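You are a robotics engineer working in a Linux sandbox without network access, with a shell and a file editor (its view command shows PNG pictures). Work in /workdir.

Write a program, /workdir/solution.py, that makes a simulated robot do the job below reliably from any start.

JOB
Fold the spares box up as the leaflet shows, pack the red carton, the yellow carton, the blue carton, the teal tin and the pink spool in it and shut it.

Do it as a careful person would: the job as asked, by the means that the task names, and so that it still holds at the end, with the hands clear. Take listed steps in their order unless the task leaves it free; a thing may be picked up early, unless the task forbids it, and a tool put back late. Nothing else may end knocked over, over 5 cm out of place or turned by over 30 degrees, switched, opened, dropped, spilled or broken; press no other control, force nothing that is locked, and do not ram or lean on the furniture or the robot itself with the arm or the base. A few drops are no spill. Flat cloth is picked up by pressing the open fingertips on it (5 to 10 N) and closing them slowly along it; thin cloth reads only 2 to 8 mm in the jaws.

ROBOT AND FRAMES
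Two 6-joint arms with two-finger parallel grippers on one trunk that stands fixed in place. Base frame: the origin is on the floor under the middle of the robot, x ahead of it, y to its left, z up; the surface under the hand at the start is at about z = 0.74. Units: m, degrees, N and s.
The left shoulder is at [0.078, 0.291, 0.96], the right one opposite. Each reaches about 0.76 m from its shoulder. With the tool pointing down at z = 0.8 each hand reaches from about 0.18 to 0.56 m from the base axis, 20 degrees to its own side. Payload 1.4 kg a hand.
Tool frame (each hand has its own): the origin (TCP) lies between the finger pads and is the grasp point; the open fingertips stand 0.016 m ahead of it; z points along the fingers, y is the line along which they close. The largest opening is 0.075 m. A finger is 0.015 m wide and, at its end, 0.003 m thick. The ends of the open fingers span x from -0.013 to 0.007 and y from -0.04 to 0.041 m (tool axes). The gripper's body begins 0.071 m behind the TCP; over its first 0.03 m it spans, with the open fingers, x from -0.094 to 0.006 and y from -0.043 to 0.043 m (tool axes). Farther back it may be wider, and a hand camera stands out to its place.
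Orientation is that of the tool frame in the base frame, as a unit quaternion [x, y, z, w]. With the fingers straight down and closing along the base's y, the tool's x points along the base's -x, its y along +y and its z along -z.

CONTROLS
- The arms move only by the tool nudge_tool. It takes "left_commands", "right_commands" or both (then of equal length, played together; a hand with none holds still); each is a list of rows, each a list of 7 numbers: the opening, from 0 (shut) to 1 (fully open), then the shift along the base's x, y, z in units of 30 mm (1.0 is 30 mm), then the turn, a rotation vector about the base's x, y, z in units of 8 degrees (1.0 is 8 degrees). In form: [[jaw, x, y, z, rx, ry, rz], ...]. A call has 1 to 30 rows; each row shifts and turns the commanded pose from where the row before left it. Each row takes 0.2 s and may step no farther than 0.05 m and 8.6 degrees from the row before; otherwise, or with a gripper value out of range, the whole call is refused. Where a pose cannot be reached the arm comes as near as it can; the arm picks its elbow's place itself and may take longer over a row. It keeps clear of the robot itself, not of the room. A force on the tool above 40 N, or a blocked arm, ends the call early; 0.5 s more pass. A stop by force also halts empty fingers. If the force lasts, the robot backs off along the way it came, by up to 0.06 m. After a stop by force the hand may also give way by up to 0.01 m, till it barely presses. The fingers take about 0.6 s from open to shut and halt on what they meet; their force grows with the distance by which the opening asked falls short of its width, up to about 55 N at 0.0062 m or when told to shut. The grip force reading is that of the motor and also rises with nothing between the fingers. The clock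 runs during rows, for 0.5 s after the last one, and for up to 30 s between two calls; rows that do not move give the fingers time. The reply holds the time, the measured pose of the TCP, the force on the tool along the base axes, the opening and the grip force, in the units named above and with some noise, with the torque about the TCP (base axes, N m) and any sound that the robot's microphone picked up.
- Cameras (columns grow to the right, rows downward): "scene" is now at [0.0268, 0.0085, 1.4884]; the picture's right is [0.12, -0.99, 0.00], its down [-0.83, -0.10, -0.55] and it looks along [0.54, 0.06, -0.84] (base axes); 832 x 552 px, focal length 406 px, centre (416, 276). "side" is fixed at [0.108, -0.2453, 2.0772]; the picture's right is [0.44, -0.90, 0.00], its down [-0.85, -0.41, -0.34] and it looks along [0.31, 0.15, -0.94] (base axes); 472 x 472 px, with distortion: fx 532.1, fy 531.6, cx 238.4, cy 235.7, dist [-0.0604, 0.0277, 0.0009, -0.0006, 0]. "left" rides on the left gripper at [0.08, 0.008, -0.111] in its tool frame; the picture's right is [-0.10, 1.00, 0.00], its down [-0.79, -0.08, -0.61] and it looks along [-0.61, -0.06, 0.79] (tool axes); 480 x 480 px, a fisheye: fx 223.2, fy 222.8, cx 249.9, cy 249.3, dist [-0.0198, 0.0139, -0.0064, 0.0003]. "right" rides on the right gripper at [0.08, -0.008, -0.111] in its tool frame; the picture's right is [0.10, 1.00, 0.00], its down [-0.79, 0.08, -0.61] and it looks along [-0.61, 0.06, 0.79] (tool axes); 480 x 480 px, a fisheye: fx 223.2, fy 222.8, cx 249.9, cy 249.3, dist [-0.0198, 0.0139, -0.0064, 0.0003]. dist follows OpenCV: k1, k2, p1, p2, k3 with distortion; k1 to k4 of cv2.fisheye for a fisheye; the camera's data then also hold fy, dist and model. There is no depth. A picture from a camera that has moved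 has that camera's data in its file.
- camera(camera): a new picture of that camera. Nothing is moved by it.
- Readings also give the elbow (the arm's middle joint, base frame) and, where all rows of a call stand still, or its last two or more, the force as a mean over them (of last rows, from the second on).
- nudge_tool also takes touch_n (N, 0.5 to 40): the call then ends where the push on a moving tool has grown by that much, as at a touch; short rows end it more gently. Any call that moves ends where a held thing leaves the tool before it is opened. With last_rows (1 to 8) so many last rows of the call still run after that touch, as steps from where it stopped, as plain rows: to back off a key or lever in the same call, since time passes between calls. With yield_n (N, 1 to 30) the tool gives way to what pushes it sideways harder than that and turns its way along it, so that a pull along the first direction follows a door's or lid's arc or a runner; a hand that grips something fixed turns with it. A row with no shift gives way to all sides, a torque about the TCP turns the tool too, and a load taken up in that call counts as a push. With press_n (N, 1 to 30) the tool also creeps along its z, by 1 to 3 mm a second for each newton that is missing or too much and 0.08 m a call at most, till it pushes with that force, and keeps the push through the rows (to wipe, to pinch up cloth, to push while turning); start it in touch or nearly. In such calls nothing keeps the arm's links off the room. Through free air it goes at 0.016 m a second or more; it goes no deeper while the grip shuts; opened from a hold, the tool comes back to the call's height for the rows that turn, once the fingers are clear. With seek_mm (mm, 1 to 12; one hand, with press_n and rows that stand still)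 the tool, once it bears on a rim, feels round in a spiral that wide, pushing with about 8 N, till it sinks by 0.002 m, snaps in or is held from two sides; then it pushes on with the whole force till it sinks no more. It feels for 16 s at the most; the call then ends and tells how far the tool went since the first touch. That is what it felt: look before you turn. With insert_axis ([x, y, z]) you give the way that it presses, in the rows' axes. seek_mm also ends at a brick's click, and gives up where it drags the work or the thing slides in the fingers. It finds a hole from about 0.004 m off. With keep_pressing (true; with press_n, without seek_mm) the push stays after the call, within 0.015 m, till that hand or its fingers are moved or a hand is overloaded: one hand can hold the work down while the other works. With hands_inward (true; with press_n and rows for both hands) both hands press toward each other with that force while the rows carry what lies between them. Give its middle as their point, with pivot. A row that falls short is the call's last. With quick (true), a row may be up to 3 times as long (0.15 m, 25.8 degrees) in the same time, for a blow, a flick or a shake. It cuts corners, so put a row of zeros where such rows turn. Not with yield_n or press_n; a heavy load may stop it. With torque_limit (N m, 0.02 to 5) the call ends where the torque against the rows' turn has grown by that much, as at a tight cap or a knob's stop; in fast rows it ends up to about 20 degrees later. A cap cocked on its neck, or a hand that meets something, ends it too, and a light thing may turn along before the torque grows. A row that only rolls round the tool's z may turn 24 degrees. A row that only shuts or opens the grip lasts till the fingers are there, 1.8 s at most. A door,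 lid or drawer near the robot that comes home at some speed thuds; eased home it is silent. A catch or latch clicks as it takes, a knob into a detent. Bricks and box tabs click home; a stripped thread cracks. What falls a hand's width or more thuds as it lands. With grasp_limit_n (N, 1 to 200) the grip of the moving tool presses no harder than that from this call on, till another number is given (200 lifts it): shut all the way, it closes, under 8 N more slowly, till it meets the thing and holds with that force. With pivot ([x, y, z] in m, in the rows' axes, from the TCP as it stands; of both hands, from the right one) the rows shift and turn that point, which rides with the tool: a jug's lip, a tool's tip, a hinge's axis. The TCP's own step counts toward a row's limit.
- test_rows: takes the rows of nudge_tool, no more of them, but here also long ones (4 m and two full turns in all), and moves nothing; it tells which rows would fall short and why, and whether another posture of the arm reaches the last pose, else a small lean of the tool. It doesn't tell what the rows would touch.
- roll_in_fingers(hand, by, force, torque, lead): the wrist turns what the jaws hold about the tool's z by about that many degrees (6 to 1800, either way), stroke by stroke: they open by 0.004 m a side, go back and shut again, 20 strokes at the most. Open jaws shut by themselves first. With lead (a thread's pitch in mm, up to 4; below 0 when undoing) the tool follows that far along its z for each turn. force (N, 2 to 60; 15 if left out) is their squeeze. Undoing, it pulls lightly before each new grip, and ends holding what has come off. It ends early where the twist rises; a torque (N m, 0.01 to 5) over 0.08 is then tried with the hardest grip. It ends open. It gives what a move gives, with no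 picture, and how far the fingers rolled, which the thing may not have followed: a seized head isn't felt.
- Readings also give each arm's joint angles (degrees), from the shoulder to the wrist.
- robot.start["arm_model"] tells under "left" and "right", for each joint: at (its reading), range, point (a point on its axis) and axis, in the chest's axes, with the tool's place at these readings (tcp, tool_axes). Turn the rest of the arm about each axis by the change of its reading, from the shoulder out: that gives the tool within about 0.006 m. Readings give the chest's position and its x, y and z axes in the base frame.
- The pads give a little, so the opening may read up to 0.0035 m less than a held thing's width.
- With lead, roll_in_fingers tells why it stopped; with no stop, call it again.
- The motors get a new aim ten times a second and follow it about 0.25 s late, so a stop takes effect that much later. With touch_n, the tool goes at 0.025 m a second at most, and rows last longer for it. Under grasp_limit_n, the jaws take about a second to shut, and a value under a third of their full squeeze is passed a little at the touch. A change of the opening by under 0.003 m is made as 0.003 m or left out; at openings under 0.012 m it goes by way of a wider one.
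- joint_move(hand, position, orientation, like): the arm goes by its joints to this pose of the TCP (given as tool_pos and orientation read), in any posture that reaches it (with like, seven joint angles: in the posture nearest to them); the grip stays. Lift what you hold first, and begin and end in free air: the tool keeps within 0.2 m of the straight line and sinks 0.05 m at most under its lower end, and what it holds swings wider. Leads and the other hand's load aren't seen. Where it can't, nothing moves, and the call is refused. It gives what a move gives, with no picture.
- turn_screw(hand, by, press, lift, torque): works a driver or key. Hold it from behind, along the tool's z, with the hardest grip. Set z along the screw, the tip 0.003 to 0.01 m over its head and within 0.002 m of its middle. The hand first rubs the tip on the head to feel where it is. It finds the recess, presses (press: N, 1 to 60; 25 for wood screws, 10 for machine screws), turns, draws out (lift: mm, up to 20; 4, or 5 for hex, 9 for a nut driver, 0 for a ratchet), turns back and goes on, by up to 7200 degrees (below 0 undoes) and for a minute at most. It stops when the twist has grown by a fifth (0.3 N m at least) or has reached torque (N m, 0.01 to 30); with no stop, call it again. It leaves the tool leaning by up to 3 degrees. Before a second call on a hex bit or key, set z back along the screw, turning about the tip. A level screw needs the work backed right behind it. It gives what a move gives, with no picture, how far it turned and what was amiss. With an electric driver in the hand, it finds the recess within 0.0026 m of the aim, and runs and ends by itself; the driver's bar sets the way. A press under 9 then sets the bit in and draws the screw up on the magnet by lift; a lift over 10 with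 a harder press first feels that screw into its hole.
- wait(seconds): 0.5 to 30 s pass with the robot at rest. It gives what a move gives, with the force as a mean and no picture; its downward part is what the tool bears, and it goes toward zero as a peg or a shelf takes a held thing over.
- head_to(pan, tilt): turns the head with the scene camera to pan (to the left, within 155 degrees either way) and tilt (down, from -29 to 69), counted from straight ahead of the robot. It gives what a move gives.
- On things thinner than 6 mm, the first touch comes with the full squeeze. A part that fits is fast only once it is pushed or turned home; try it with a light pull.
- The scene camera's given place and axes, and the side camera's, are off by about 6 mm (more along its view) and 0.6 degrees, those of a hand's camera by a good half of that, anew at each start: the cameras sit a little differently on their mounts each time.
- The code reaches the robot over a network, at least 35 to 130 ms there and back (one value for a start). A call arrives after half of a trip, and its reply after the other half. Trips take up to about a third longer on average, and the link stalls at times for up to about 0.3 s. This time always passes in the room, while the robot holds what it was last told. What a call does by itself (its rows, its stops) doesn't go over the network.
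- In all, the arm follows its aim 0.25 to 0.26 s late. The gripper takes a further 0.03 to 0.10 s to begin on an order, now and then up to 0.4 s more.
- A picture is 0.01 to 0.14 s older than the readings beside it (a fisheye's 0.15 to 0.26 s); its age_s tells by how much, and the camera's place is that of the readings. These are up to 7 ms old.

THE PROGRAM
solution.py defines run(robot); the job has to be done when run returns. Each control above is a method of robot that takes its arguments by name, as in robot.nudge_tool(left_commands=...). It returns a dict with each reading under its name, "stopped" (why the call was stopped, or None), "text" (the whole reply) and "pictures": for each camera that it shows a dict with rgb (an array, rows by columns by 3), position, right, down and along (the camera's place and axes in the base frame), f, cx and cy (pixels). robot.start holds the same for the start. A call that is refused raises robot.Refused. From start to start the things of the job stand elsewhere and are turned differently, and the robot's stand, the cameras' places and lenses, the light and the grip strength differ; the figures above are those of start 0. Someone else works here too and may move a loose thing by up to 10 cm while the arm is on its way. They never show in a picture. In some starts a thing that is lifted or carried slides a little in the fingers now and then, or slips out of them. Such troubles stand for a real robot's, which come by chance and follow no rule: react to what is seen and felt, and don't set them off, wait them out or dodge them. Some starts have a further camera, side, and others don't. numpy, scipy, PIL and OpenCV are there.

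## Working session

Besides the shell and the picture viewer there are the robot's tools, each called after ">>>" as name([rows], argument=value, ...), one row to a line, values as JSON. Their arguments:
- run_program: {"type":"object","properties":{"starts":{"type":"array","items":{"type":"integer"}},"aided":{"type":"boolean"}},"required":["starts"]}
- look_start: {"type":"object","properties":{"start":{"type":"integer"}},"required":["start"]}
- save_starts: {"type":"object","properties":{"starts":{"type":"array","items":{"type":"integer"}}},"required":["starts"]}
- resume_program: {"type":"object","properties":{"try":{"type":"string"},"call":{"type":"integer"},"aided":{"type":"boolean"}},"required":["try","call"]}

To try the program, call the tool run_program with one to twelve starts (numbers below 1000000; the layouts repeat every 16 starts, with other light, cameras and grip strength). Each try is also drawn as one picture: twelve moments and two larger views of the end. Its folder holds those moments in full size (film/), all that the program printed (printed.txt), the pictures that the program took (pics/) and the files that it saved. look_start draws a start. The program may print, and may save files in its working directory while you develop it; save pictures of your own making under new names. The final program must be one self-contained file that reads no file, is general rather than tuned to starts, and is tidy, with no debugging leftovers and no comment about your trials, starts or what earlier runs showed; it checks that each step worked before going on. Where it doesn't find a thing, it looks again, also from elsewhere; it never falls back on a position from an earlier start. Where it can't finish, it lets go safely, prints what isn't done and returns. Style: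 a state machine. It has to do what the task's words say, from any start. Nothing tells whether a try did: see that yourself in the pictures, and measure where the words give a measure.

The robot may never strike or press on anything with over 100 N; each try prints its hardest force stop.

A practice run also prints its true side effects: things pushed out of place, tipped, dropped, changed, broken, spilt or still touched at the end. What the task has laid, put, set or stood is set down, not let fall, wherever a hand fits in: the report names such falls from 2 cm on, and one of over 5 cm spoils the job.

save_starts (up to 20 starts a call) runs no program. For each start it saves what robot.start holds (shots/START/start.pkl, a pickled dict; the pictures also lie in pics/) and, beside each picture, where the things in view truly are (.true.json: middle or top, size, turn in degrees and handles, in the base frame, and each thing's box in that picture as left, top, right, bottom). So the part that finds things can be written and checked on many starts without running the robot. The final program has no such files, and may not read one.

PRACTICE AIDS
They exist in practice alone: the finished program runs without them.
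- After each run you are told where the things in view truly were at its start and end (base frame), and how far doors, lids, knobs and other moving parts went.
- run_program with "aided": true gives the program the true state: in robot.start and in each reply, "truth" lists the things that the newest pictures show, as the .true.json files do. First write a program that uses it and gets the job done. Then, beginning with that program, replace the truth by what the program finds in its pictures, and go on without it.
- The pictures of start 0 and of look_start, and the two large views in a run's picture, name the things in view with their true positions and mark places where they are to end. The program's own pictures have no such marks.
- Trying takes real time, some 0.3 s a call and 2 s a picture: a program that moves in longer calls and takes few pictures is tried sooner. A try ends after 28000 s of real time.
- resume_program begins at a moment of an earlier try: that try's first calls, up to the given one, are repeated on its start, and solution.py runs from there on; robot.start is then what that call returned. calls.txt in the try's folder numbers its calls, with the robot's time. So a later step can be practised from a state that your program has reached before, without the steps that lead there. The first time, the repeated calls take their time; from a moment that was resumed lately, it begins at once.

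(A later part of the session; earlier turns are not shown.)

```bash
cd /workdir && cat src/d_spares.py src/e_arm.py src/f_rig.py src/g_watch.py
```

```text
# ---------------------------------------------------------------- the spares and the table

class Spare:
    """A thing to be packed: its size, its hue as against the wood's, and its slot on the box's floor."""

    def __init__(self, size, hue, slot):
        self.size, self.hue, self.slot = vec(*size), vec(*hue), vec(*slot, CARD)
        self.round = size[0] == size[1]

    def corners(self, size):
        """Corners in its own frame, whose origin is the middle of its foot and whose x runs along it."""
        around = np.arange(0, 360, 15) if self.round else np.arange(45, 360, 90)
        ring = np.c_[cos(around), sin(around)] / cos(around[0]) * size[:2] / 2
        return np.array([(*point, z) for point in ring for z in (0, size[2])])


SPARES = {
    "red carton": Spare((66, 44, 22), (0.2, 0.75), (0, 33)),
    "yellow carton": Spare((52, 40, 22), (0.62, 0.02), (-59, 33)),
    "blue carton": Spare((62, 42, 22), (-1.2, -0.6), (60, 33)),
    "teal tin": Spare((42, 42, 22), (-0.69, -0.82), (-42, -42)),
    "pink spool": Spare((54, 54, 16), (-0.38, 0.2), (36, -42)),
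}
GREY = vec(-0.45, -0.22)


class Sighting:
    """Where a spare lies, its size as it lies, and how well it matched the picture (0 to 1)."""

    def __init__(self, frame, size, match=1.0):
        self.frame, self.size, self.match = frame, size, match


def wood_hue(tones):
    warm = tones[:, 1] + tones[:, 2]
    return np.median(tones[warm > np.percentile(warm, 88) - 0.25], axis=0)[1:]


def find_spare(name, picture, camera, around, radius):
    """Matches a spare's outline and label to the largest patch of its colour near a place; None if nothing matches."""
    spare, eye = SPARES[name], camera[:3, 3]
    length, width, height = spare.size
    level = TABLE_Z + height
    tones, known = top_view(picture, camera, level, np.asarray(around)[:2] - radius, [radius] * 2, 2)
    if known.mean() < 0.2:
        return None
    hues = wood_hue(tones[known]) + [spare.hue, 0 * GREY, GREY, *(other.hue for other in SPARES.values())]

    def kinds(view):
        return np.linalg.norm(view[..., None, 1:] - hues, axis=-1).argmin(-1)
    density = ndimage.gaussian_filter(1.0 * known * (kinds(tones) == 0), 9, mode="constant")
    centre = np.asarray(around)[:2] - radius + 2 * np.array(np.unravel_index(density.argmax(), density.shape))
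    kind = kinds(top_view(picture, camera, level, centre - 100, (201, 201), 1)[0])
    body, label = (np.float32(np.take(worth, kind, mode="clip")) for worth in ((1, -0.4, 0, 0), (0.3, -0.3, 0.8, 0.4)))

    def stencil(size, yaw, corners):
        rays = apply(pose(turn(Z * yaw), (*centre, TABLE_Z)), spare.corners(size)[corners]) - eye
        outline = (eye + rays * (level - eye[2]) / np.minimum(rays[:, 2:], -1))[:, :2] - centre + 75
        return cv2.fillConvexPoly(np.zeros((151, 151), np.float32), cv2.convexHull(np.int32(16 * outline[:, ::-1])), 1, shift=4)
    found = []
    for size in [spare.size] + [vec(length, height, width), vec(width, height, length)] * (not spare.round):
        for yaw in [0] if spare.round else range(0, 180, 3):
            whole, lying = stencil(size, yaw, slice(None)), size[2] == height
            band = stencil(size * (1, 0.4, 1), yaw, slice(1, None, 2)) * np.float32(lying and not spare.round)
            score = cv2.matchTemplate(body, whole - band, cv2.TM_CCORR) + cv2.matchTemplate(label, band, cv2.TM_CCORR)
            shift = np.array(np.unravel_index(cv2.GaussianBlur(score, (0, 0), 1.5).argmax(), score.shape)) - 25
            frame = pose(turn(Z * yaw), (*(centre + shift), TABLE_Z))
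            found.append((score.max() * (1 if lying else 0.85), Sighting(frame, size, score.max() / whole.sum())))
    best = max(found, key=lambda pair: pair[0])[1]
    return best if best.match > 0.2 else None


class Table:
    """The table's front edge, and how far each place is from what stands behind the blank (the leaflet leans back)."""
    ORIGIN, PITCH, SIZE, LEAN = vec(100, -800), 4.0, (220, 330), 25

    def __init__(self, picture, camera, box):
        tones, known = top_view(picture, camera, TABLE_Z, self.ORIGIN, self.SIZE, self.PITCH)
        places = self.ORIGIN + self.PITCH * np.dstack(np.indices(self.SIZE))
        ahead, aside = np.moveaxis(places - box[:2, 3], -1, 0)
        warm = cv2.GaussianBlur(tones[..., 1] + tones[..., 2], (0, 0), 1)
        strange = warm < wood_hue(tones[known & (np.abs(ahead) < 180) & (np.abs(aside) < 350)]).sum() + 0.55 * GREY.sum()
        strange = ndimage.binary_opening(strange & known, np.ones((3, 3)))
        self.edge = np.median(np.where(strange & (ahead < 0), places[..., 0], self.ORIGIN[0]).max(0)[np.abs(aside[0]) < 150])
        labels, _ = ndimage.label(strange & (ahead > 120) & (np.abs(aside) < 340))
        standing = (labels > 0) & (np.bincount(labels.ravel())[labels] * self.PITCH ** 2 > 12000)
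        standing[-1] = True
        self.distance = self.PITCH * (ndimage.distance_transform_edt(~standing) - ndimage.distance_transform_edt(standing))
        self.distance = ndimage.gaussian_filter(self.distance, 1.5)

    def gap(self, points):
        cells = np.moveaxis((points[..., :2] - self.ORIGIN) / self.PITCH, -1, 0)
        level = ndimage.map_coordinates(self.distance, cells, order=1, mode="nearest")
        return level * cos(self.LEAN) + (points[..., 2] - TABLE_Z) * sin(self.LEAN)


# ---------------------------------------------------------------- an arm

OPEN = 75.0
TIP = vec(0, 0, 15.5)
STIFFNESS = vec(80, 80, 80, 10, 10, 10) * 1000 * np.pi / 180  # N mm per degree
WRIST, CUFF, FOREARM_KINK = vec(-44.4, 0, -166.3), 74.0, 13.77
LIMITS = np.array([(-148, -88, 24, -88, -88, -118), (148, 118, 175, 88, 88, 118)], float)
LAG = vec(0.1, 0.27, 0.15, 0.13, 0.14, 0.13)  # by how much friction keeps each joint behind its aim
NOD_STOP = 84.0
# balls that fill the hand, the fingers' ends last: centre in the tool frame, radius, and the jaw they ride on
HAND_BALLS = np.array(
    [(-40, 0, -168, 37, 0), (-44, 0, -133, 33, 0), (-65, 0, -92, 28, 0), (-20, 0, -92, 28, 0), (35, 0, -111, 12, 0), (84, 0, -115, 21, 0)]
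    + [(x, s * y, z, radius, s * rides) for x, y, z, radius, rides in (
        (-6, 38, -64, 14, 0), (-44, 38, -64, 14, 0), (-82, 38, -64, 14, 0), (-8, 13, -56, 15, 1), (-45, 13, -54, 15, 1),
        (-80, 6, -56, 12, 1), (-4, 8, -33, 10, 1), (-38, 7, -33, 10, 1), (-1, 3, -11, 6, 1), (-22, 3, -11, 6, 1), (-1, 1, 10, 4, 1))
       for s in (-1, 1)], float)
RADII = np.r_[50, 32, 32, 34, 52, 40, HAND_BALLS[:, 3]]


def room(joints):
    """By how many degrees postures stay clear of the joints' limits."""
    return np.minimum(joints - LIMITS[0], LIMITS[1] - joints).min(-1)


class Goal:
    """Puts a point of the tool (anchor) at a place, with the tool's axes, its opening and the force it exerts."""

    def __init__(self, place, axes, opening=0.0, anchor=TIP, force=(0, 0, 0)):
        self.place, self.axes, self.opening = np.array(place, float), axes, float(opening)
        self.anchor, self.force = np.array(anchor, float), np.array(force, float)

    @property
    def tool(self):
        return pose(self.axes, self.place - self.axes @ self.anchor)

    def but(self, shift=(0, 0, 0), **changes):
        return Goal(**{**vars(self), "place": self.place + shift, **changes})

    def slack(self, shift=(0, 0, 0), **changes):
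        return self.but(shift, force=(0, 0, 0), **changes)

    def back(self, distance):
        return self.slack(-distance * self.axes[:, 2])

    def moved(self, frame):
        rotation = frame[:3, :3]
        return self.but(place=apply(frame, self.place), axes=rotation @ self.axes, force=rotation @ self.force)

    def toward(self, other, share):
        def mix(a, b):
            return a + (b - a) * share
        axes = turn(rotvec(other.axes @ self.axes.T) * share) @ self.axes
        return Goal(mix(self.place, other.place), axes, mix(self.opening, other.opening),
                    mix(self.anchor, other.anchor), mix(self.force, other.force))


class Arm:
    """One arm's kinematics, and the errors that lie between its readings and its true pose."""
    # joint offsets, turn and shift of the camera on its mount, turn and shift of the whole arm
    ERROR_SPREAD = vec(2, 2, 2, 3, 3, 3, 0.4, 0.4, 0.4, 3, 3, 4, 1, 1, 1, 15, 15, 12)
    WORK_CENTRE = vec(420, -100, TABLE_Z)

    def __init__(self, name, start):
        model = start["arm_model"][name]
        foot, shoulder, _, elbow, cuff, _, _ = 1000 * (np.array(model["point"]) + start["chest position"])
        self.name = name
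        self.base = vec(*foot[:2], shoulder[2])
        self.offset, self.upper, self.fore = np.linalg.norm(np.diff([self.base, shoulder, elbow, cuff], axis=0), axis=1)
        self.errors = np.zeros(18)
        self.read(start)
        self.nominal_mount = inverse(self.chain(self.joints)[0]) @ Picture(start["pictures"][name]).pose
        self.aim_here(self.width)

    def chain(self, joints):
        """The tool's pose and each joint's point and axis, for any number of postures."""
        swing, lift, bend, nod, tilt, roll = np.moveaxis(joints, -1, 0)
        plane = spin(Z, swing)
        upper, fore, cuff = (plane @ spin(Y, angle) for angle in (lift, lift + bend - FOREARM_KINK, lift + bend + nod))
        axes = cuff @ spin(X, tilt) @ spin(Z, roll)
        links = [0 * plane[..., 0], self.offset * plane[..., 0], self.upper * upper[..., 2], self.fore * fore[..., 2],
                 CUFF * cuff[..., 2], -WRIST[2] * axes[..., 2]]
        points = self.base + np.cumsum(np.stack(links, -2), -2)
        hinges = np.stack([plane[..., 2], plane[..., 1], plane[..., 1], plane[..., 1], cuff[..., 0], axes[..., 2]], -2)
        return pose(axes, points[..., 4, :] - axes @ WRIST), points, hinges

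    def solve(self, tool):
        """Joint angles for any number of tool poses; out of reach, the elbow passes its limit."""
        axes = tool[..., :3, :3]
        wrist = tool[..., :3, 3] + axes @ WRIST - self.base
        swing = bearing(wrist)
        m = spin(Z, -swing) @ axes
        slope = atan(m[..., 0, 2], m[..., 2, 2]) % 360
        out, up = np.hypot(wrist[..., 0], wrist[..., 1]) - self.offset - CUFF * sin(slope), wrist[..., 2] - CUFF * cos(slope)
        span = np.hypot(out, up)
        lift = atan(out, up) - acos((self.upper ** 2 + span ** 2 - self.fore ** 2) / (2 * self.upper * span))
        bend = acos((span ** 2 - self.upper ** 2 - self.fore ** 2) / (2 * self.upper * self.fore)) + FOREARM_KINK
        bend = bend - np.maximum(span - self.upper - self.fore, 0)
        return np.stack([swing, lift, bend, slope - lift - bend, acos(m[..., 1, 2]) - 90, atan(m[..., 1, 0], m[..., 1, 1])], -1)

    def read(self, reply):
        def value(key):
            return np.array(reply[f"{self.name}_{key}"], float)
        self.joints = self.solve(pose(Rotation.from_quat(value("orientation")).as_matrix(), 1000 * value("tool_pos")))
        self.width, self.grip, self.force = 1000 * float(value("grip_width")), float(value("grip_force")), value("ft_force")

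    def aim_here(self, opening):
        """Takes the measured pose as the commanded one."""
        self.aim, self.lead = self.joints.copy(), np.zeros(6)
        self.goal = Goal(self.at(), self.tool[:3, :3], min(opening, OPEN))

    def skew(self, errors):
        return about(self.WORK_CENTRE, errors[12:15], errors[15:])

    def true_tool(self, joints, errors):
        return self.skew(errors) @ self.chain(joints + errors[:6])[0]

    def mount(self, errors):
        return self.nominal_mount @ pose(turn(errors[6:9]), errors[9:12])

    @property
    def tool(self):
        return self.true_tool(self.joints, self.errors)

    @property
    def camera(self):
        return self.tool @ self.mount(self.errors)

    def at(self, anchor=TIP):
        return apply(self.tool, anchor)

    def joints_for(self, tool):
        return self.solve(inverse(self.skew(self.errors)) @ tool) - self.errors[:6]

    def postures(self, goals):
        """The joints at some goals, and their aims: beyond by as much as the goals' forces make them give."""
        joints = self.joints_for(np.array([goal.tool for goal in goals]))
        tools, points, hinges = self.chain(joints)
        levers = apply(tools, [[goal.anchor] for goal in goals]) - points
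        return joints, joints + (np.cross(hinges, levers) * [[goal.force] for goal in goals]).sum(-1) / STIFFNESS

    def posture(self, goal):
        return self.postures([goal])[1][0]

    def balls(self, joints, openings, errors):
        """Centres of the balls that stand for the arm's bulk, for a list of postures."""
        tools, points, hinges = self.chain(joints + errors[:6])
        elbow, cuff, wrist = points[:, 2], points[:, 3], points[:, 4]
        limb = [cuff + (elbow - cuff) * share for share in (1, 0.7, 0.45, 0.22, 0)] + [wrist - 65 * hinges[:, 4]]
        hand = HAND_BALLS[:, :3] + np.reshape(openings, (-1, 1, 1)) / 2 * HAND_BALLS[:, 4:] * Y
        return apply(self.skew(errors), np.concatenate([np.stack(limb, 1), apply(tools, hand)], 1))

    def calibrate(self, views, finger_marks):
        """Fits the errors to camera poses seen at some postures and to where the own fingers show."""
        picture, points, pixels, across = finger_marks

        def misfit(errors):
            mount = self.mount(errors)
            parts = [errors / self.ERROR_SPREAD,
                     ((picture.pixels(apply(inverse(mount), points)) - pixels) * across).sum(1) / 0.6]
            for joints, camera in views:
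                told, seen = self.true_tool(joints, errors), camera @ inverse(mount)
                below = vec(*seen[:2, 3], TABLE_Z)
                motion = told @ inverse(seen)
                parts += [(apply(motion, below) - below) / 0.7, rotvec(motion) / 0.3]
            return np.concatenate(parts)
        result = least_squares(misfit, self.errors, loss="soft_l1", f_scale=2.0, x_scale=self.ERROR_SPREAD)
        self.errors = result.x
        return np.sqrt(np.mean(result.fun[18:] ** 2))


def find_fingers(pictures, mount):
    """Points on the open fingers' outline, where a hand's pictures show them, and the outline's normals there."""
    picture = pictures[0]
    red = cv2.GaussianBlur(np.median([p.rgb[..., 0] for p in pictures], axis=0).astype(np.float32), (0, 0), 0.7)
    outline = [(5.7, np.interp(z, (-42.5, -12.6, 13.5), (57.5, 44.3, 40.2)), z) for z in (-36, -28, -20, -6, 0, 5, 10)]
    points = np.array([vec(x, s * y, z) for s in (-1, 1) for x, y, z in outline + [(5.2, 39, 15.5)] * 4])
    outward = np.array([n for s in (-1, 1) for n in [s * Y] * len(outline) + [Z] * 4])

    def show(places):
        return picture.pixels(apply(inverse(mount), places))
    across = unit(show(points + outward) - show(points))
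    shifts = np.mgrid[-9:9.1:0.75, -8:8.1:0.5, -9:9.1:0.75].reshape(3, -1).T
    shown = show(points + shifts[:, None])
    contrast = picture.sample(shown + 1.5 * across, red) - picture.sample(shown - 1.5 * across, red)
    pixels = shown[contrast.sum(1).argmax()]
    offsets = np.arange(-3, 3.1, 0.25)
    rise = np.maximum(np.gradient(picture.sample(pixels[:, None] + across[:, None] * offsets[:, None], red), axis=1), 1e-3) ** 3
    return picture, points, pixels + across * (rise @ offsets / rise.sum(1))[:, None], across


# ---------------------------------------------------------------- the robot

HANDS = ("left", "right")
FULL_GRIP = 200


class Trouble(Exception):
    """A step went wrong."""


def other(hand):
    return HANDS[hand == "left"]


def stance(yaw=0.0, pitch=0.0, roll=0.0):
    """Tool axes: straight down with the camera behind, turned by roll, tips swung ahead by pitch, all turned by yaw."""
    return turn(Z * yaw) @ turn(-Y * pitch) @ turn(Z * roll) @ np.diag([-1.0, 1.0, -1.0])


def upright(yaw, lean):
    """Tool axes: straight down and turned by yaw, then the body leant toward u and v by so many degrees."""
    return turn(np.cross(Z, (*lean[:2], 0))) @ stance(yaw)


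def jaw(sign, width):
    """The end of one finger's inner face in the tool frame."""
    return TIP + Y * sign * width / 2


class Rig:
    """Moves the hands to true poses and takes pictures."""

    def __init__(self, robot):
        self.robot = robot
        self.arms = {hand: Arm(hand, robot.start) for hand in HANDS}
        self.head = 1000 * np.asarray(robot.start["pictures"]["scene"]["position"])
        self.clicks = 0
        self.carrying = False

    def call(self, control, **arguments):
        try:
            reply = getattr(self.robot, control)(**arguments)
        except self.robot.Refused as refusal:
            raise Trouble(f"refused: {refusal}") from None
        if "left_tool_pos" in reply:
            for arm in self.arms.values():
                arm.read(reply)
        self.clicks += sum(line.count("click") for line in reply.get("text", "").splitlines() if line.startswith("heard"))
        return reply

    def picture(self, camera):
        picture = Picture(self.call("camera", camera=camera)["pictures"][camera])
        if camera in HANDS:
            arm = self.arms[camera]
            arm.joints = arm.solve(picture.pose @ inverse(arm.nominal_mount))
        return picture

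    def face(self, place):
        """Turns the head toward a place."""
        sight = np.asarray(place) - self.head
        tilt = atan(-sight[2], np.hypot(*sight[:2]))
        self.call("head_to", pan=float(bearing(sight)), tilt=float(min(tilt, 68)))

    def move(self, paths, speed=120.0, rest=0, free=False, **options):
        """Takes each hand through its goals, at a speed in mm/s: in straight lines or, in free air, by its joints."""
        arms = {hand: self.arms[hand] for hand in paths}
        tracks = {hand: [(arm.aim - arm.lead, arm.goal)] for hand, arm in arms.items()}
        for ends in zip(*paths.values()):
            legs, count = {}, 1
            for (hand, arm), end in zip(arms.items(), ends):
                (aim, start), end_aim = tracks[hand][-1], arm.posture(end)
                if room(end_aim) < -3:
                    raise Trouble(f"the {hand} hand can't reach its place")
                way = max(np.linalg.norm(apply(arm.chain(end_aim)[0] - arm.chain(aim)[0], TIP)),
                          abs(end.opening - start.opening) / 2, (np.abs(end_aim - aim) * (6, 6, 6, 3.5, 3.5, 3.5)).max(),
                          4.5 * np.linalg.norm(rotvec(end.axes @ start.axes.T)))
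                legs[hand], count = (aim, start, end_aim, end), max(count, int(np.ceil(way / (0.2 * speed))))
            for hand, (aim, start, end_aim, end) in legs.items():
                for share in np.arange(1, count + 1) / count:
                    goal = start.toward(end, share)
                    tracks[hand].append((aim + (end_aim - aim) * share if free else arms[hand].posture(goal), goal))
        self.play({hand: self.ahead(arms[hand], track + track[-1:] * rest) for hand, track in tracks.items()}, options)
        for arm in arms.values() if free else ():
            arm.aim = arm.aim + 0.3 * np.clip(arm.joints + arm.lead - arm.aim, -2, 2)

    @staticmethod
    def ahead(arm, track):
        """A track with each joint's aim ahead by as much as friction holds it back."""
        result = [(arm.aim, arm.goal)]
        for (before, _), (joints, goal) in zip(track, track[1:]):
            arm.lead = np.clip(arm.lead + joints - before, -LAG, LAG)
            result.append((np.clip(joints + arm.lead, *LIMITS), goal))
        return result

    def rows(self, hand, track):
        poses = self.arms[hand].chain(np.array([joints for joints, _ in track]))[0]
        return np.array([[np.clip(goal.opening / OPEN, 0, 1), *(b[:3, 3] - a[:3, 3]) / 30, *rotvec(b @ inverse(a)) / 8]
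                         for a, b, (_, goal) in zip(poses, poses[1:], track[1:])])

    def play(self, tracks, options):
        """Sends tracks of joint aims as rows. A card's edge may leave the fingers on the way; any other stop is trouble."""
        while len(next(iter(tracks.values()))) > 1:
            rows = {hand: self.rows(hand, track[:31]) for hand, track in tracks.items()}
            steps = np.vstack(list(rows.values()))
            if np.linalg.norm(steps[:, 1:4], axis=1).max() > 1.6 or np.linalg.norm(steps[:, 4:], axis=1).max() > 1.06:
                tracks = {hand: track[:1] + [step for a, b in zip(track, track[1:]) for step in (((a[0] + b[0]) / 2, b[1]), b)]
                          for hand, track in tracks.items()}
                continue
            reply = self.call("nudge_tool", **{f"{hand}_commands": rows[hand].tolist() for hand in rows}, **options)
            stop, done = reply["stopped"], len(steps) // len(rows)
            done = min(done, int(re.search(r"row (\d+)|$", stop or "")[1] or done))
            for hand, arm in self.arms.items():
                if hand in tracks:
                    arm.aim, arm.goal = tracks[hand][done]
                    if stop or f"{hand} hand out of reach" in reply["text"]:
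                        arm.aim_here(arm.goal.opening)
                elif stop:
                    self.call("nudge_tool", **{f"{hand}_commands": self.rows(
                        hand, [(joints, arm.goal) for joints in np.linspace(arm.joints, arm.aim, 7)]).tolist()})
            if "out of reach" in reply["text"]:
                raise Trouble("a hand fell short of its way")
            if stop and (self.carrying or "left the tool" not in stop):
                raise Trouble(stop)
            tracks = {hand: [(self.arms[hand].aim, None)] + track[done + (not stop):] for hand, track in tracks.items()}


# ---------------------------------------------------------------- keeping track of the box

PARKED = {"left": Goal((290, 450, 930), stance(30, 15), OPEN), "right": Goal((230, -570, 950), stance(-55, 20), OPEN)}


def family(names):
    """Some panels with all that hang on them."""
    result = set(names)
    for name, panel in PANELS.items():
        if panel.parent in result:
            result.add(name)
    return result


def slid(box, u, v, yaw):
    return box @ pose(turn(Z * yaw), (u, v, 0))


class Watch:
    """What is known of the box and the spares, and the looks that keep it true."""

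    def __init__(self, robot):
        self.rig = Rig(robot)
        self.arms = self.rig.arms
        self.box = self.table = None
        self.angles = dict.fromkeys(NAMES[1:], 0.0)
        self.spares = {}
        self.head_error = np.eye(4)

    def view(self, camera):
        picture = self.rig.picture(camera)
        return picture, self.arms[camera].camera if camera in HANDS else picture.pose @ self.head_error

    def find_flat_box(self):
        """Finds the flat blank, and from its known size the error in the scene camera's pose."""
        for x, y in ((430, -150), (350, -350), (450, 150), (600, -150)):
            self.rig.face((x, y, TABLE_Z))
            picture = self.rig.picture("scene")
            box = find_blank(picture)
            fit = Fit([picture], lambda x: ([inverse(slid(box, *x[:3])) @ picture.pose @ pose(turn(x[3:6]), x[6:])], {}),
                      [8, 8, 1.5, 0.4, 0.4, 0.4, 3, 3, 6], passes=((30, 1.0), (12, 0.4), (5, 0), (4, 0)))
            if fit.share > 0.7 and fit.matched > 70:
                self.box, self.head_error = slid(box, *fit.x[:3]), pose(turn(fit.x[3:6]), fit.x[6:])
                self.table = Table(picture, picture.pose @ self.head_error, self.box)
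                return
        raise Trouble("the flat box is nowhere to be seen")

    def find_spares(self):
        view = self.view("scene")
        sightings = {name: find_spare(name, *view, apply(self.box, (0, 130, 0)), 420) for name in SPARES}
        self.spares = {name: sighting for name, sighting in sightings.items() if sighting}

    def fit(self, views, box, angles, slack, loose, **more):
        """Fits the box's place (within about slack) and the loose angles (within about their values) to some views."""
        def model(x):
            drift = x[-9:] if slack else np.zeros(9)
            cameras = [about(apply(camera, 140 * Z), drift[3:6], drift[6:]) @ camera if picture.fisheye else camera
                       for picture, camera in views]
            return ([inverse(slid(box, *drift[:3])) @ camera for camera in cameras],
                    {**angles, **{name: angles[name] + change for name, change in zip(loose, x)}})
        spread = list(loose.values()) + [slack, slack, slack / 3.5, 0.4, 0.4, 1, 1, 1, 1] * bool(slack)
        fit = Fit([picture for picture, _ in views], model, spread, **more)
        fit.box = slid(box, *fit.x[-9:-6]) if slack else box
        return fit

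    def look(self, hand_views=(), guesses=({},), slack=5):
        """Measures the box's place and the creases named in the guesses, of which the first is the likeliest."""
        views = [self.view("scene"), *hand_views]
        angles, doubted = {**self.angles, **guesses[0]}, dict.fromkeys(guesses[0], 5)
        loose = {**{name: 2 for name, angle in angles.items() if abs(angle) > 3}, **doubted}
        fit = self.fit(views, self.box, angles, slack, loose)
        if fit.share < 0.72:
            wide = max((self.fit(views[:1], slid(self.box, *offset), angles, 25, {})
                        for offset in product((0, -60, 60), (0, -60, 60), (0, -18, 18))), key=lambda each: each.merit)
            wide = self.fit(views, wide.box, angles, 4, loose)
            fit = wide if wide.merit > fit.merit + 5 else fit
        if len(guesses) > 1:
            views = [(picture, fit.box @ camera) for (picture, _), camera in zip(views, fit.cameras)]
            rivals = [self.fit(views, fit.box, {**fit.angles, **guess}, 0, doubted, passes=((20, 1.0), (4, 0))) for guess in guesses]
            best = max(rivals, key=lambda each: each.merit + (each is rivals[0]))
            fit = self.fit(views, fit.box, best.angles, 2, loose, passes=((8, 0.4), (4, 0)))
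        if fit.share < 0.6 or fit.matched < 25:
            raise Trouble("the box doesn't look as it should")
        self.box = fit.box
        self.angles.update({name: fit.angles[name] for name in doubted})
```

```bash
cd /workdir && cat src/h_plan.py src/i_moves.py
```

```text
# ---------------------------------------------------------------- choosing postures and routes

DECK_EDGE, DECK_TOP = 169.0, 875.0
RIMS = [np.vstack([np.linspace(a, b, 3, endpoint=False) for a, b in zip(panel.outline, np.roll(panel.outline, -1, axis=0))])
        for panel in PANELS.values()]


def excess(value):
    return np.maximum(value, 0)


def body_gap(points):
    """How far points are from the robot's deck and the feet of its arms."""
    x, y, z = np.moveaxis(points, -1, 0)
    out, up = np.minimum(np.maximum(x - DECK_EDGE, np.abs(y) - 436), np.hypot(x - 60, np.abs(y) - 300) - 140), z - DECK_TOP
    return np.hypot(excess(out), excess(up)) - np.sqrt(excess(-out) * excess(-up))


def block_gap(points, blocks):
    """How far points are from the nearest of some blocks, each a frame with its least and greatest corner."""
    gap = np.full(points.shape[:-1], 999.0)
    for frame, least, greatest in blocks:
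        local = apply(inverse(frame), points)
        out = np.maximum(least - local, local - greatest)
        gap = np.minimum(gap, np.sqrt((excess(out) ** 2).sum(-1)) + np.minimum(out.max(-1), 0))
    return gap


def arm_gap(left, right):
    return (np.linalg.norm(left[:, :, None] - right[:, None], axis=-1) - RADII - RADII[:, None]).min((1, 2))


def descend(residuals, x):
    """Damped Gauss-Newton steps toward the least sum of squares."""
    misfit = residuals(x)
    for _ in range(20):
        slopes = np.array([(residuals(x + step) - misfit) / 0.01 for step in 0.01 * np.eye(len(x))])
        tries = [x] + [x - share * np.linalg.solve(slopes @ slopes.T + damping * np.eye(len(x)), slopes @ misfit)
                       for damping, share in ((0.1, 1), (1, 0.5), (10, 1), (10, 0.3), (300, 1))]
        before = misfit @ misfit
        x, misfit = min(((each, residuals(each)) for each in tries), key=lambda pair: pair[1] @ pair[1])
        if misfit @ misfit > 0.99 * before - 0.03:
            break
    return x


class Plan:
    def __init__(self, values, box, cost, fault):
        self.values, self.box, self.cost, self.fault = values, box, cost, fault


class Planner(Watch):
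    """Chooses how the hands stand for a step, where the box should lie for it, and ways through the air."""

    def __init__(self, robot):
        super().__init__(robot)
        self.packed = []

    def raised_panels(self, moving=()):
        frames = panel_frames(self.angles)
        return [(frames[name], vec(*panel.corners.min(0), 0), vec(*panel.corners.max(0), CARD)) for name, panel in PANELS.items()
                if name not in family(moving) and apply(frames[name], panel.outline)[:, 2].max() > 12]

    def spare_blocks(self, but):
        return [(seen.frame, -vec(*seen.size[:2] / 2, 99), seen.size * (0.5, 0.5, 1))
                for name, seen in self.spares.items() if name not in but]

    def hand_faults(self, paths, box, panels, spares):
        """By how much the hands' goals come too near the joints' limits, the robot, the table and what is on it."""
        faults, balls = {}, []
        for hand in filter(paths.get, HANDS):
            arm, goals = self.arms[hand], [goal.moved(box) for goal in paths[hand]]
            joints, aims = arm.postures(goals)
            openings = [goal.opening for goal in goals]
            true, aimed = arm.balls(joints, openings, arm.errors), arm.balls(aims, openings, 0 * arm.errors)
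            balls.append((true, aimed))
            over = arm.joints_for(goals[0].but(Z * excess(TABLE_Z + 75 - goals[0].place[2])).tool)
            gap = np.min([block_gap(apply(inverse(box), true), panels), block_gap(true, spares), self.table.gap(true)], axis=0) - RADII
            faults.update({
                (hand, "over"): excess([6 - room(over)]),
                (hand, "joints"): excess(9 - np.minimum(room(joints), room(aims) + 4)),
                (hand, "nod"): 1.5 * excess(joints[:, 3] + arm.errors[3] + 6 - NOD_STOP),
                (hand, "body"): 0.5 * excess(np.maximum(12 - body_gap(true), 15 - body_gap(aimed)) + RADII).max(1),
                (hand, "table"): 0.5 * excess(TABLE_Z + 18 - (true[..., 2] - RADII)[:, :-10].min(1)),
                (hand, "things"): 0.5 * excess(np.maximum(14 - gap[:, :-10].min(1), 5 - gap[:, -10:].min(1)))})
        for kind, (left, right) in enumerate(zip(*balls)) if len(balls) == 2 else ():
            faults["arms", kind] = 0.25 * excess(32 - arm_gap(left, right))
        faults["edge"] = 0.5 * excess(self.table.edge + 18 - apply(box, paths.get("on table", [(0, 0, 0)]))[:, 0])
        return faults

    def box_faults(self, box, rim, rising, margin):
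        """By how much the box would come too near the robot, the table's edge, the leaflet and the loose spares."""
        points = apply(box, rim)
        gaps = vec(body_gap(points[rising] * (1, 1, 0)).min(initial=99), self.table.gap(points).min() - 6,
                   apply(box, [(0, 60, 0), (0, -90, 0)])[:, 0].min() - self.table.edge - 78,
                   block_gap(points, self.spare_blocks(self.packed)).min() - 12)
        return 0.8 * excess(margin - gaps)

    def choose(self, make, values, options=((),), moving=(), freedom=(), also_at=()):
        """The best plan for make(*option, *values), which gives the hands' goals in the box frame.

        Each value is given as (usual, leeway), and so are the box's x, y and yaw in freedom if it may be moved.
        """
        home, count = self.box, len(values)
        usual, leeway = np.array([*values, *freedom], float).T
        panels, frames = self.raised_panels(moving), panel_frames(self.angles)
        spares = self.spare_blocks([*moving, *self.packed] if freedom or also_at else moving)
        rim = np.vstack([apply(frames[name], points) for name, points in zip(NAMES, RIMS)])
        rising = (rim[:, 2] > 12) | np.repeat([name in family(moving) for name in NAMES], [len(points) for points in RIMS])

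        def residuals(x, option):
            chosen = usual + leeway * x
            self.box = slid(pose(position=Z * TABLE_Z), *chosen[count:]) if freedom else home
            paths = make(*option, *chosen[:count])
            faults = [fault for box in (self.box, *also_at) for fault in self.hand_faults(paths, box, panels, spares).values()]
            faults += [self.box_faults(self.box, rim, rising, 10 * bool(freedom))] * (not also_at)
            return np.concatenate([x, x ** 3 / 4, [paths.get("toll", 0)], *faults])

        def size(start):
            return np.linalg.norm(residuals(*start))
        places = list(product((0, -0.6, 0.6), (0, -0.8, 0.8), (0, -0.6, 0.6, -1.2, 1.2))) if freedom else [()]
        starts = [min(((np.r_[np.zeros(count), place], option) for place in places), key=size) for option in options]
        plans = []
        for x, option in sorted(starts, key=size)[:5]:
            x = descend(lambda x: residuals(x, option), x)
            misfit = residuals(x, option)
            plans.append(Plan((*option, *(usual + leeway * x)[:count]), self.box, misfit @ misfit / 2, misfit[2 * len(x) + 1:].max()))
        self.box = home
        return min(plans, key=lambda plan: plan.cost)

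    def leeway(self, hand, joints, opening):
        """By how much postures of an arm are clear enough for a flight."""
        arm, mate, openings = self.arms[hand], self.arms[other(hand)], np.full(len(joints), opening)
        balls, panels = arm.balls(joints, openings, arm.errors), self.raised_panels()
        gaps = [body_gap(arm.balls(joints, openings, 0 * arm.errors)) - 15, self.table.gap(balls) - 14,
                block_gap(apply(inverse(self.box), balls), panels) - 14, balls[..., 2] - TABLE_Z - (66 if panels else 40)]
        return np.min([(np.min(gaps, axis=0) - RADII).min(1), 3 * (room(joints) - 3),
                       arm_gap(balls, mate.balls(mate.joints[None], [mate.width], mate.errors)) - 30,
                       arm_gap(arm.balls(joints, openings, 0 * arm.errors), mate.balls(mate.aim[None], [mate.width], 0 * mate.errors)) - 30],
                      axis=0)

    def above(self, hand, goal):
        """The lowest place straight over a goal from which the hand can fly."""
        goals = [goal.slack(Z * lift) for lift in range(0, 130, 6)]
        joints = self.arms[hand].postures([each.moved(self.box) for each in goals])[0]
        return goals[(np.minimum(self.leeway(hand, joints, goal.opening), 5) - np.arange(len(goals))).argmax()]

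    def route(self, hand, goal):
        """Goals in the base frame by way of which an arm's joints get clear to a goal."""
        arm, random = self.arms[hand], np.random.default_rng(0)
        straight, opening = np.linspace(arm.aim, arm.posture(goal), 4), max(goal.opening, arm.width)
        ends = np.minimum(self.leeway(hand, straight[[0, -1]], opening) - 3, 0)
        needed = np.minimum(np.interp(np.arange(36), (2, 14), (ends[0], 0)), np.interp(np.arange(36), (21, 33), (0, ends[1])))
        best, shortfall = straight, np.full(36, np.inf)
        for attempt in range(250):
            way = best + random.normal(0, random.uniform(2, 18), (4, 6)) * vec(0, 1, 1, 0)[:, None] * (attempt > 0)
            joints = np.vstack([np.linspace(a, b, 12) for a, b in zip(way, way[1:])])
            short = excess(needed - self.leeway(hand, joints, opening))
            if short @ short < shortfall @ shortfall:
                best, shortfall = way, short
            if shortfall.max() < 2:
                break
        if shortfall.max() > 16:
            raise Trouble(f"no free way for the {hand} hand")
        tools = arm.true_tool(best[1:3], arm.errors)
        return [Goal(apply(tool, TIP), tool[:3, :3], goal.opening) for tool in tools] + [goal]


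# ---------------------------------------------------------------- moves that many steps share

SIGNS = ((1,), (-1,))
WORK_SPOT = vec(410, -160)  # where both hands reach the box best


def face_grip(point, heading, flip, opening=0):
    """A grip on a flat panel's two faces, with the fingers pointing along heading."""
    return Goal(point, np.array([np.cross(flip * Z, heading), flip * Z, heading]).T, opening)


def presser(u, v, yaw, lean, force):
    """Open fingers that press the card on the table."""
    return Goal((u, v, CARD), upright(yaw, -lean * vec(cos(yaw), sin(yaw))), 60, force=force)


class Hands(Planner):
    """Moves of the hands, with goals in the box frame."""

    def __init__(self, robot):
        super().__init__(robot)
        self.guesses = [{}]

    def here(self, hand):
        return self.arms[hand].goal.moved(inverse(self.box))

    def off(self, hand, goal):
        """How far a hand is read to be from a goal."""
        return apply(inverse(self.box), self.arms[hand].at(goal.anchor)) - goal.place

    def go(self, hand, *goals, speed=40, rest=0, **options):
        self.rig.move({hand: [goal.moved(self.box) for goal in goals]}, speed, rest, **options)

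    def fly(self, hand, goal):
        self.rig.move({hand: self.route(hand, goal.moved(self.box))}, 160, rest=1, free=True, grasp_limit_n=FULL_GRIP)

    def rise(self, hand):
        start = self.here(hand).slack()
        clear = self.above(hand, start)
        if clear.place[2] > start.place[2]:
            self.go(hand, start, clear, speed=90)

    def travel(self, hand, goal):
        """Takes a hand to just over a goal, and returns that place."""
        self.rise(hand)
        self.fly(hand, self.above(hand, goal))
        return self.here(hand)

    def withdraw(self, hand):
        """Takes a hand's push away, opens it and draws it back along its fingers."""
        arm = self.arms[hand]
        eased = Goal(arm.at(), arm.tool[:3, :3], arm.goal.opening).moved(inverse(self.box))
        opened = eased.but(opening=min(arm.width + 14, OPEN))
        way = [goal for goal in map(opened.back, (12, 24, 36)) if room(arm.posture(goal.moved(self.box))) > 2]
        self.go(hand, eased, opened, rest=2)
        if way and self.leeway(hand, arm.joints[None], arm.width)[0] < 0:
            self.go(hand, *way)

    def is_parked(self, hand):
        return np.linalg.norm(self.arms[hand].at() - PARKED[hand].place) < 50

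    def park(self, *hands):
        for hand in hands:
            if not self.is_parked(hand):
                self.rise(hand)
                self.fly(hand, PARKED[hand].moved(inverse(self.box)))

    def confirm(self, hand, *names):
        """A last look from near by before a hand closes in."""
        before = self.box
        self.look([self.view(hand)], [{name: self.angles[name] for name in names}])
        if self.moved_by(before) > 20:
            raise Trouble("the box has been moved")

    def moved_by(self, before):
        return np.linalg.norm(apply(self.box - before, RIMS[0]), axis=1).max()

    def expect(self, outcome, *mishaps):
        """Notes how some creases may stand after the next move: as meant, anywhere short of that, or as after a mishap."""
        count = 2 + int(max(abs(angle - self.angles[name]) for name, angle in outcome.items()) / 22)
        self.guesses = [{name: angle + share * (self.angles[name] - angle) for name, angle in outcome.items()}
                        for share in np.linspace(0, 1, count)] + [{**outcome, **mishap} for mishap in mishaps]

    def review(self, *hands, slack=5):
        """Takes both hands away and sees what a move has done; a hand that is named has a look on its way."""
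        views = []
        for hand in hands:
            self.rise(hand)
            self.park(other(hand))
            views.append(self.view(hand))
        self.park(*HANDS)
        self.look(views, self.guesses, slack)
        self.guesses = [{}]

    def settle(self, hand, goal):
        """Brings a hand in free air right to a goal; returns the shift that this took."""
        shift = np.zeros(3)
        for _ in range(3):
            self.go(hand, goal.but(shift), speed=70, rest=1)
            miss = self.off(hand, goal)
            if np.linalg.norm(miss) < 1.5:
                break
            shift -= 0.8 * miss
        return shift

    def feel_table(self, hand, goal):
        """Lowers a hand on to a goal on the table; returns how high it then reads."""
        for depth in (3, 7, 11):
            self.go(hand, goal.slack(-Z * depth), speed=30, rest=1)
            if self.off(hand, goal)[2] + depth > 2.8:
                break
        return self.off(hand, goal)[2]

    def hold_down(self, hand, goal):
        self.travel(hand, goal)
        self.confirm(hand)
        self.go(hand, goal.slack(Z * 8), speed=80)
        self.go(hand, goal.slack(-Z * 1.5), goal, speed=30)

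    def wall_grip(self, wall, flip, along, lean):
        panel = PANELS[wall]
        point = panel.hinge + 20 * panel.outward + along * np.abs(panel.axis) + Z * 3.5 * (wall == "front")
        grip = face_grip(point, -panel.outward, flip, 40)
        return grip.but(axes=grip.axes @ turn(-Y * lean)).moved(panel_frames({wall: 90})[wall])

    def take_wall(self, hand, grip):
        over = self.travel(hand, grip)
        self.confirm(hand)
        self.go(hand, over, grip, speed=60)
        self.close_on_card(hand, grip)

    def close_on_card(self, hand, grip):
        self.go(hand, grip.but(opening=0), rest=4, grasp_limit_n=40)
        if self.arms[hand].width > 12:
            self.go(hand, grip.but(opening=0), rest=4)
        if self.arms[hand].width > 12:
            raise Trouble(f"the {hand} hand hasn't closed on the card")

    def leave_card(self, hand):
        opened = self.here(hand).slack(opening=24)
        self.go(hand, opened, rest=2, grasp_limit_n=FULL_GRIP)
        self.go(hand, opened.back(36), speed=50, rest=1)

    def leave_wall(self, hand):
        self.go(hand, self.here(hand).slack(opening=36), rest=2, grasp_limit_n=FULL_GRIP)
        self.rise(hand)

    def walls(self):
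        """The walls by which the box can be held."""
        return [wall for wall in ("near side", "far side", "front") if self.angles[wall] > 78]

    def carry(self, target):
        """Slides and turns the box by one of its walls."""
        hand, *values = self.choose(
            lambda hand, *values: {hand: [self.wall_grip(*values)]}, [(0, 32), (8, 15)],
            product(HANDS, self.walls(), (1, -1)), also_at=[target]).values
        self.take_wall(hand, self.wall_grip(*values))
        grip, start, motion = self.here(hand).but(force=-Z), self.box, inverse(self.box) @ target
        way = [slid(start, *motion[:2, 3] * share, bearing(motion[:3, 0]) * share) for share in (0.25, 0.5, 0.75, 1)]
        try:
            self.rig.move({hand: [grip.moved(box) for box in way]}, 60, rest=1)
        finally:
            moved = self.arms[hand].tool @ inverse(grip.tool)
            self.box = pose(turn(Z * bearing(moved[:3, 0])), (*moved[:2, 3], TABLE_Z))
        self.leave_wall(hand)
        return hand

    def drag(self, target):
        """Slides the flat blank under pressing fingers."""
        shift = apply(inverse(self.box), target[:3, 3])
        press = presser(*self.choose(lambda *values: {"right": [presser(*values, -14 * Z)]},
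                                     [(0, 25), (-30, 25), (0, 60), (0, 15)], also_at=[target]).values, -14 * Z)
        self.hold_down("right", press)
        self.go("right", press.but(1.15 * shift, force=press.force + 5.6 * unit(shift)), speed=60, rest=2)
        self.box = target
        return "right"

    def arrange(self, make, values, options=((),), moving=()):
        """Plans a step, and first moves the box if the hands can then do it better. Returns the plan's values."""
        options = list(options)
        plan = self.choose(make, values, options, moving)
        for gain in (3, 6, 12):
            if plan.cost < gain:
                break
            (x, y), yaw = (self.box[:2, 3] + WORK_SPOT) / 2, bearing(self.box[:3, 0])
            better = self.choose(make, values, options, moving, [(x, 80), (y, 80), (yaw / 2, 30) if self.walls() else (yaw, 0.01)])
            if better.cost > 0.85 * plan.cost - gain:
                break
            self.review(self.carry(better.box) if self.walls() else self.drag(better.box), slack=14)
            if self.packed:
                self.find_spares()
            plan = self.choose(make, values, options, moving)
        if plan.fault > 10:
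            raise Trouble("the hands find no room for the next step")
        return plan.values

    def viewpoints(self, hand, count, seed):
        """Well spread poses from which a hand's camera sees the flat blank."""
        arm, random, found = self.arms[hand], np.random.default_rng(seed), []
        for _ in range(1500):
            v = random.uniform(-40, 190) if hand == "left" else random.uniform(-300, 110)
            place = apply(self.box, (random.uniform(-90, 80), v, random.uniform(55, 110)))
            yaw = bearing(place - arm.base) + random.uniform(-50, 50)
            goal = Goal(place, stance(yaw, random.uniform(0, 42), random.uniform(-75, 75)), OPEN)
            joints = arm.posture(goal)
            if self.leeway(hand, joints[None], OPEN)[0] > 20:
                found.append((joints, goal.moved(inverse(self.box))))
            if len(found) == 60:
                break
        chosen = found[:1]
        while len(chosen) < min(count, len(found)):
            chosen.append(max(found, key=lambda a: min(np.linalg.norm((a[0] - b[0]) * [2, 1, 1, 1, 2, 0.7]) for b in chosen)))
        return [goal for _, goal in sorted(chosen, key=lambda a: a[0][5])]

    def calibrate(self, hand, seed):
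        """Finds an arm's errors from its camera's views of the flat blank; tells whether the views agree."""
        arm, views, pictures = self.arms[hand], [], []
        for goal in self.viewpoints(hand, 12, seed):
            self.rig.move({hand: self.route(hand, goal.moved(self.box))}, 160, rest=2, free=True)
            pictures.append(self.rig.picture(hand))
            camera, tip = inverse(self.box) @ arm.camera, apply(inverse(self.box), arm.at())
            fit = Fit(pictures[-1:], lambda x: ([about(tip, x[:3], x[3:]) @ camera], {}), [3, 3, 3, 12, 12, 8],
                      passes=((55, 1.0), (25, 0.4), (6, 0), (4, 0)))
            if fit.share > 0.7 and fit.matched > 40:
                views.append((arm.joints, self.box @ fit.cameras[0]))
                if len(views) == 2:
                    arm.calibrate(views, find_fingers(pictures, arm.nominal_mount))
        misfit = arm.calibrate(views, find_fingers(pictures, arm.nominal_mount)) if views else np.inf
        self.park(hand)
        return len(views) >= 8 and misfit < 2.5
```

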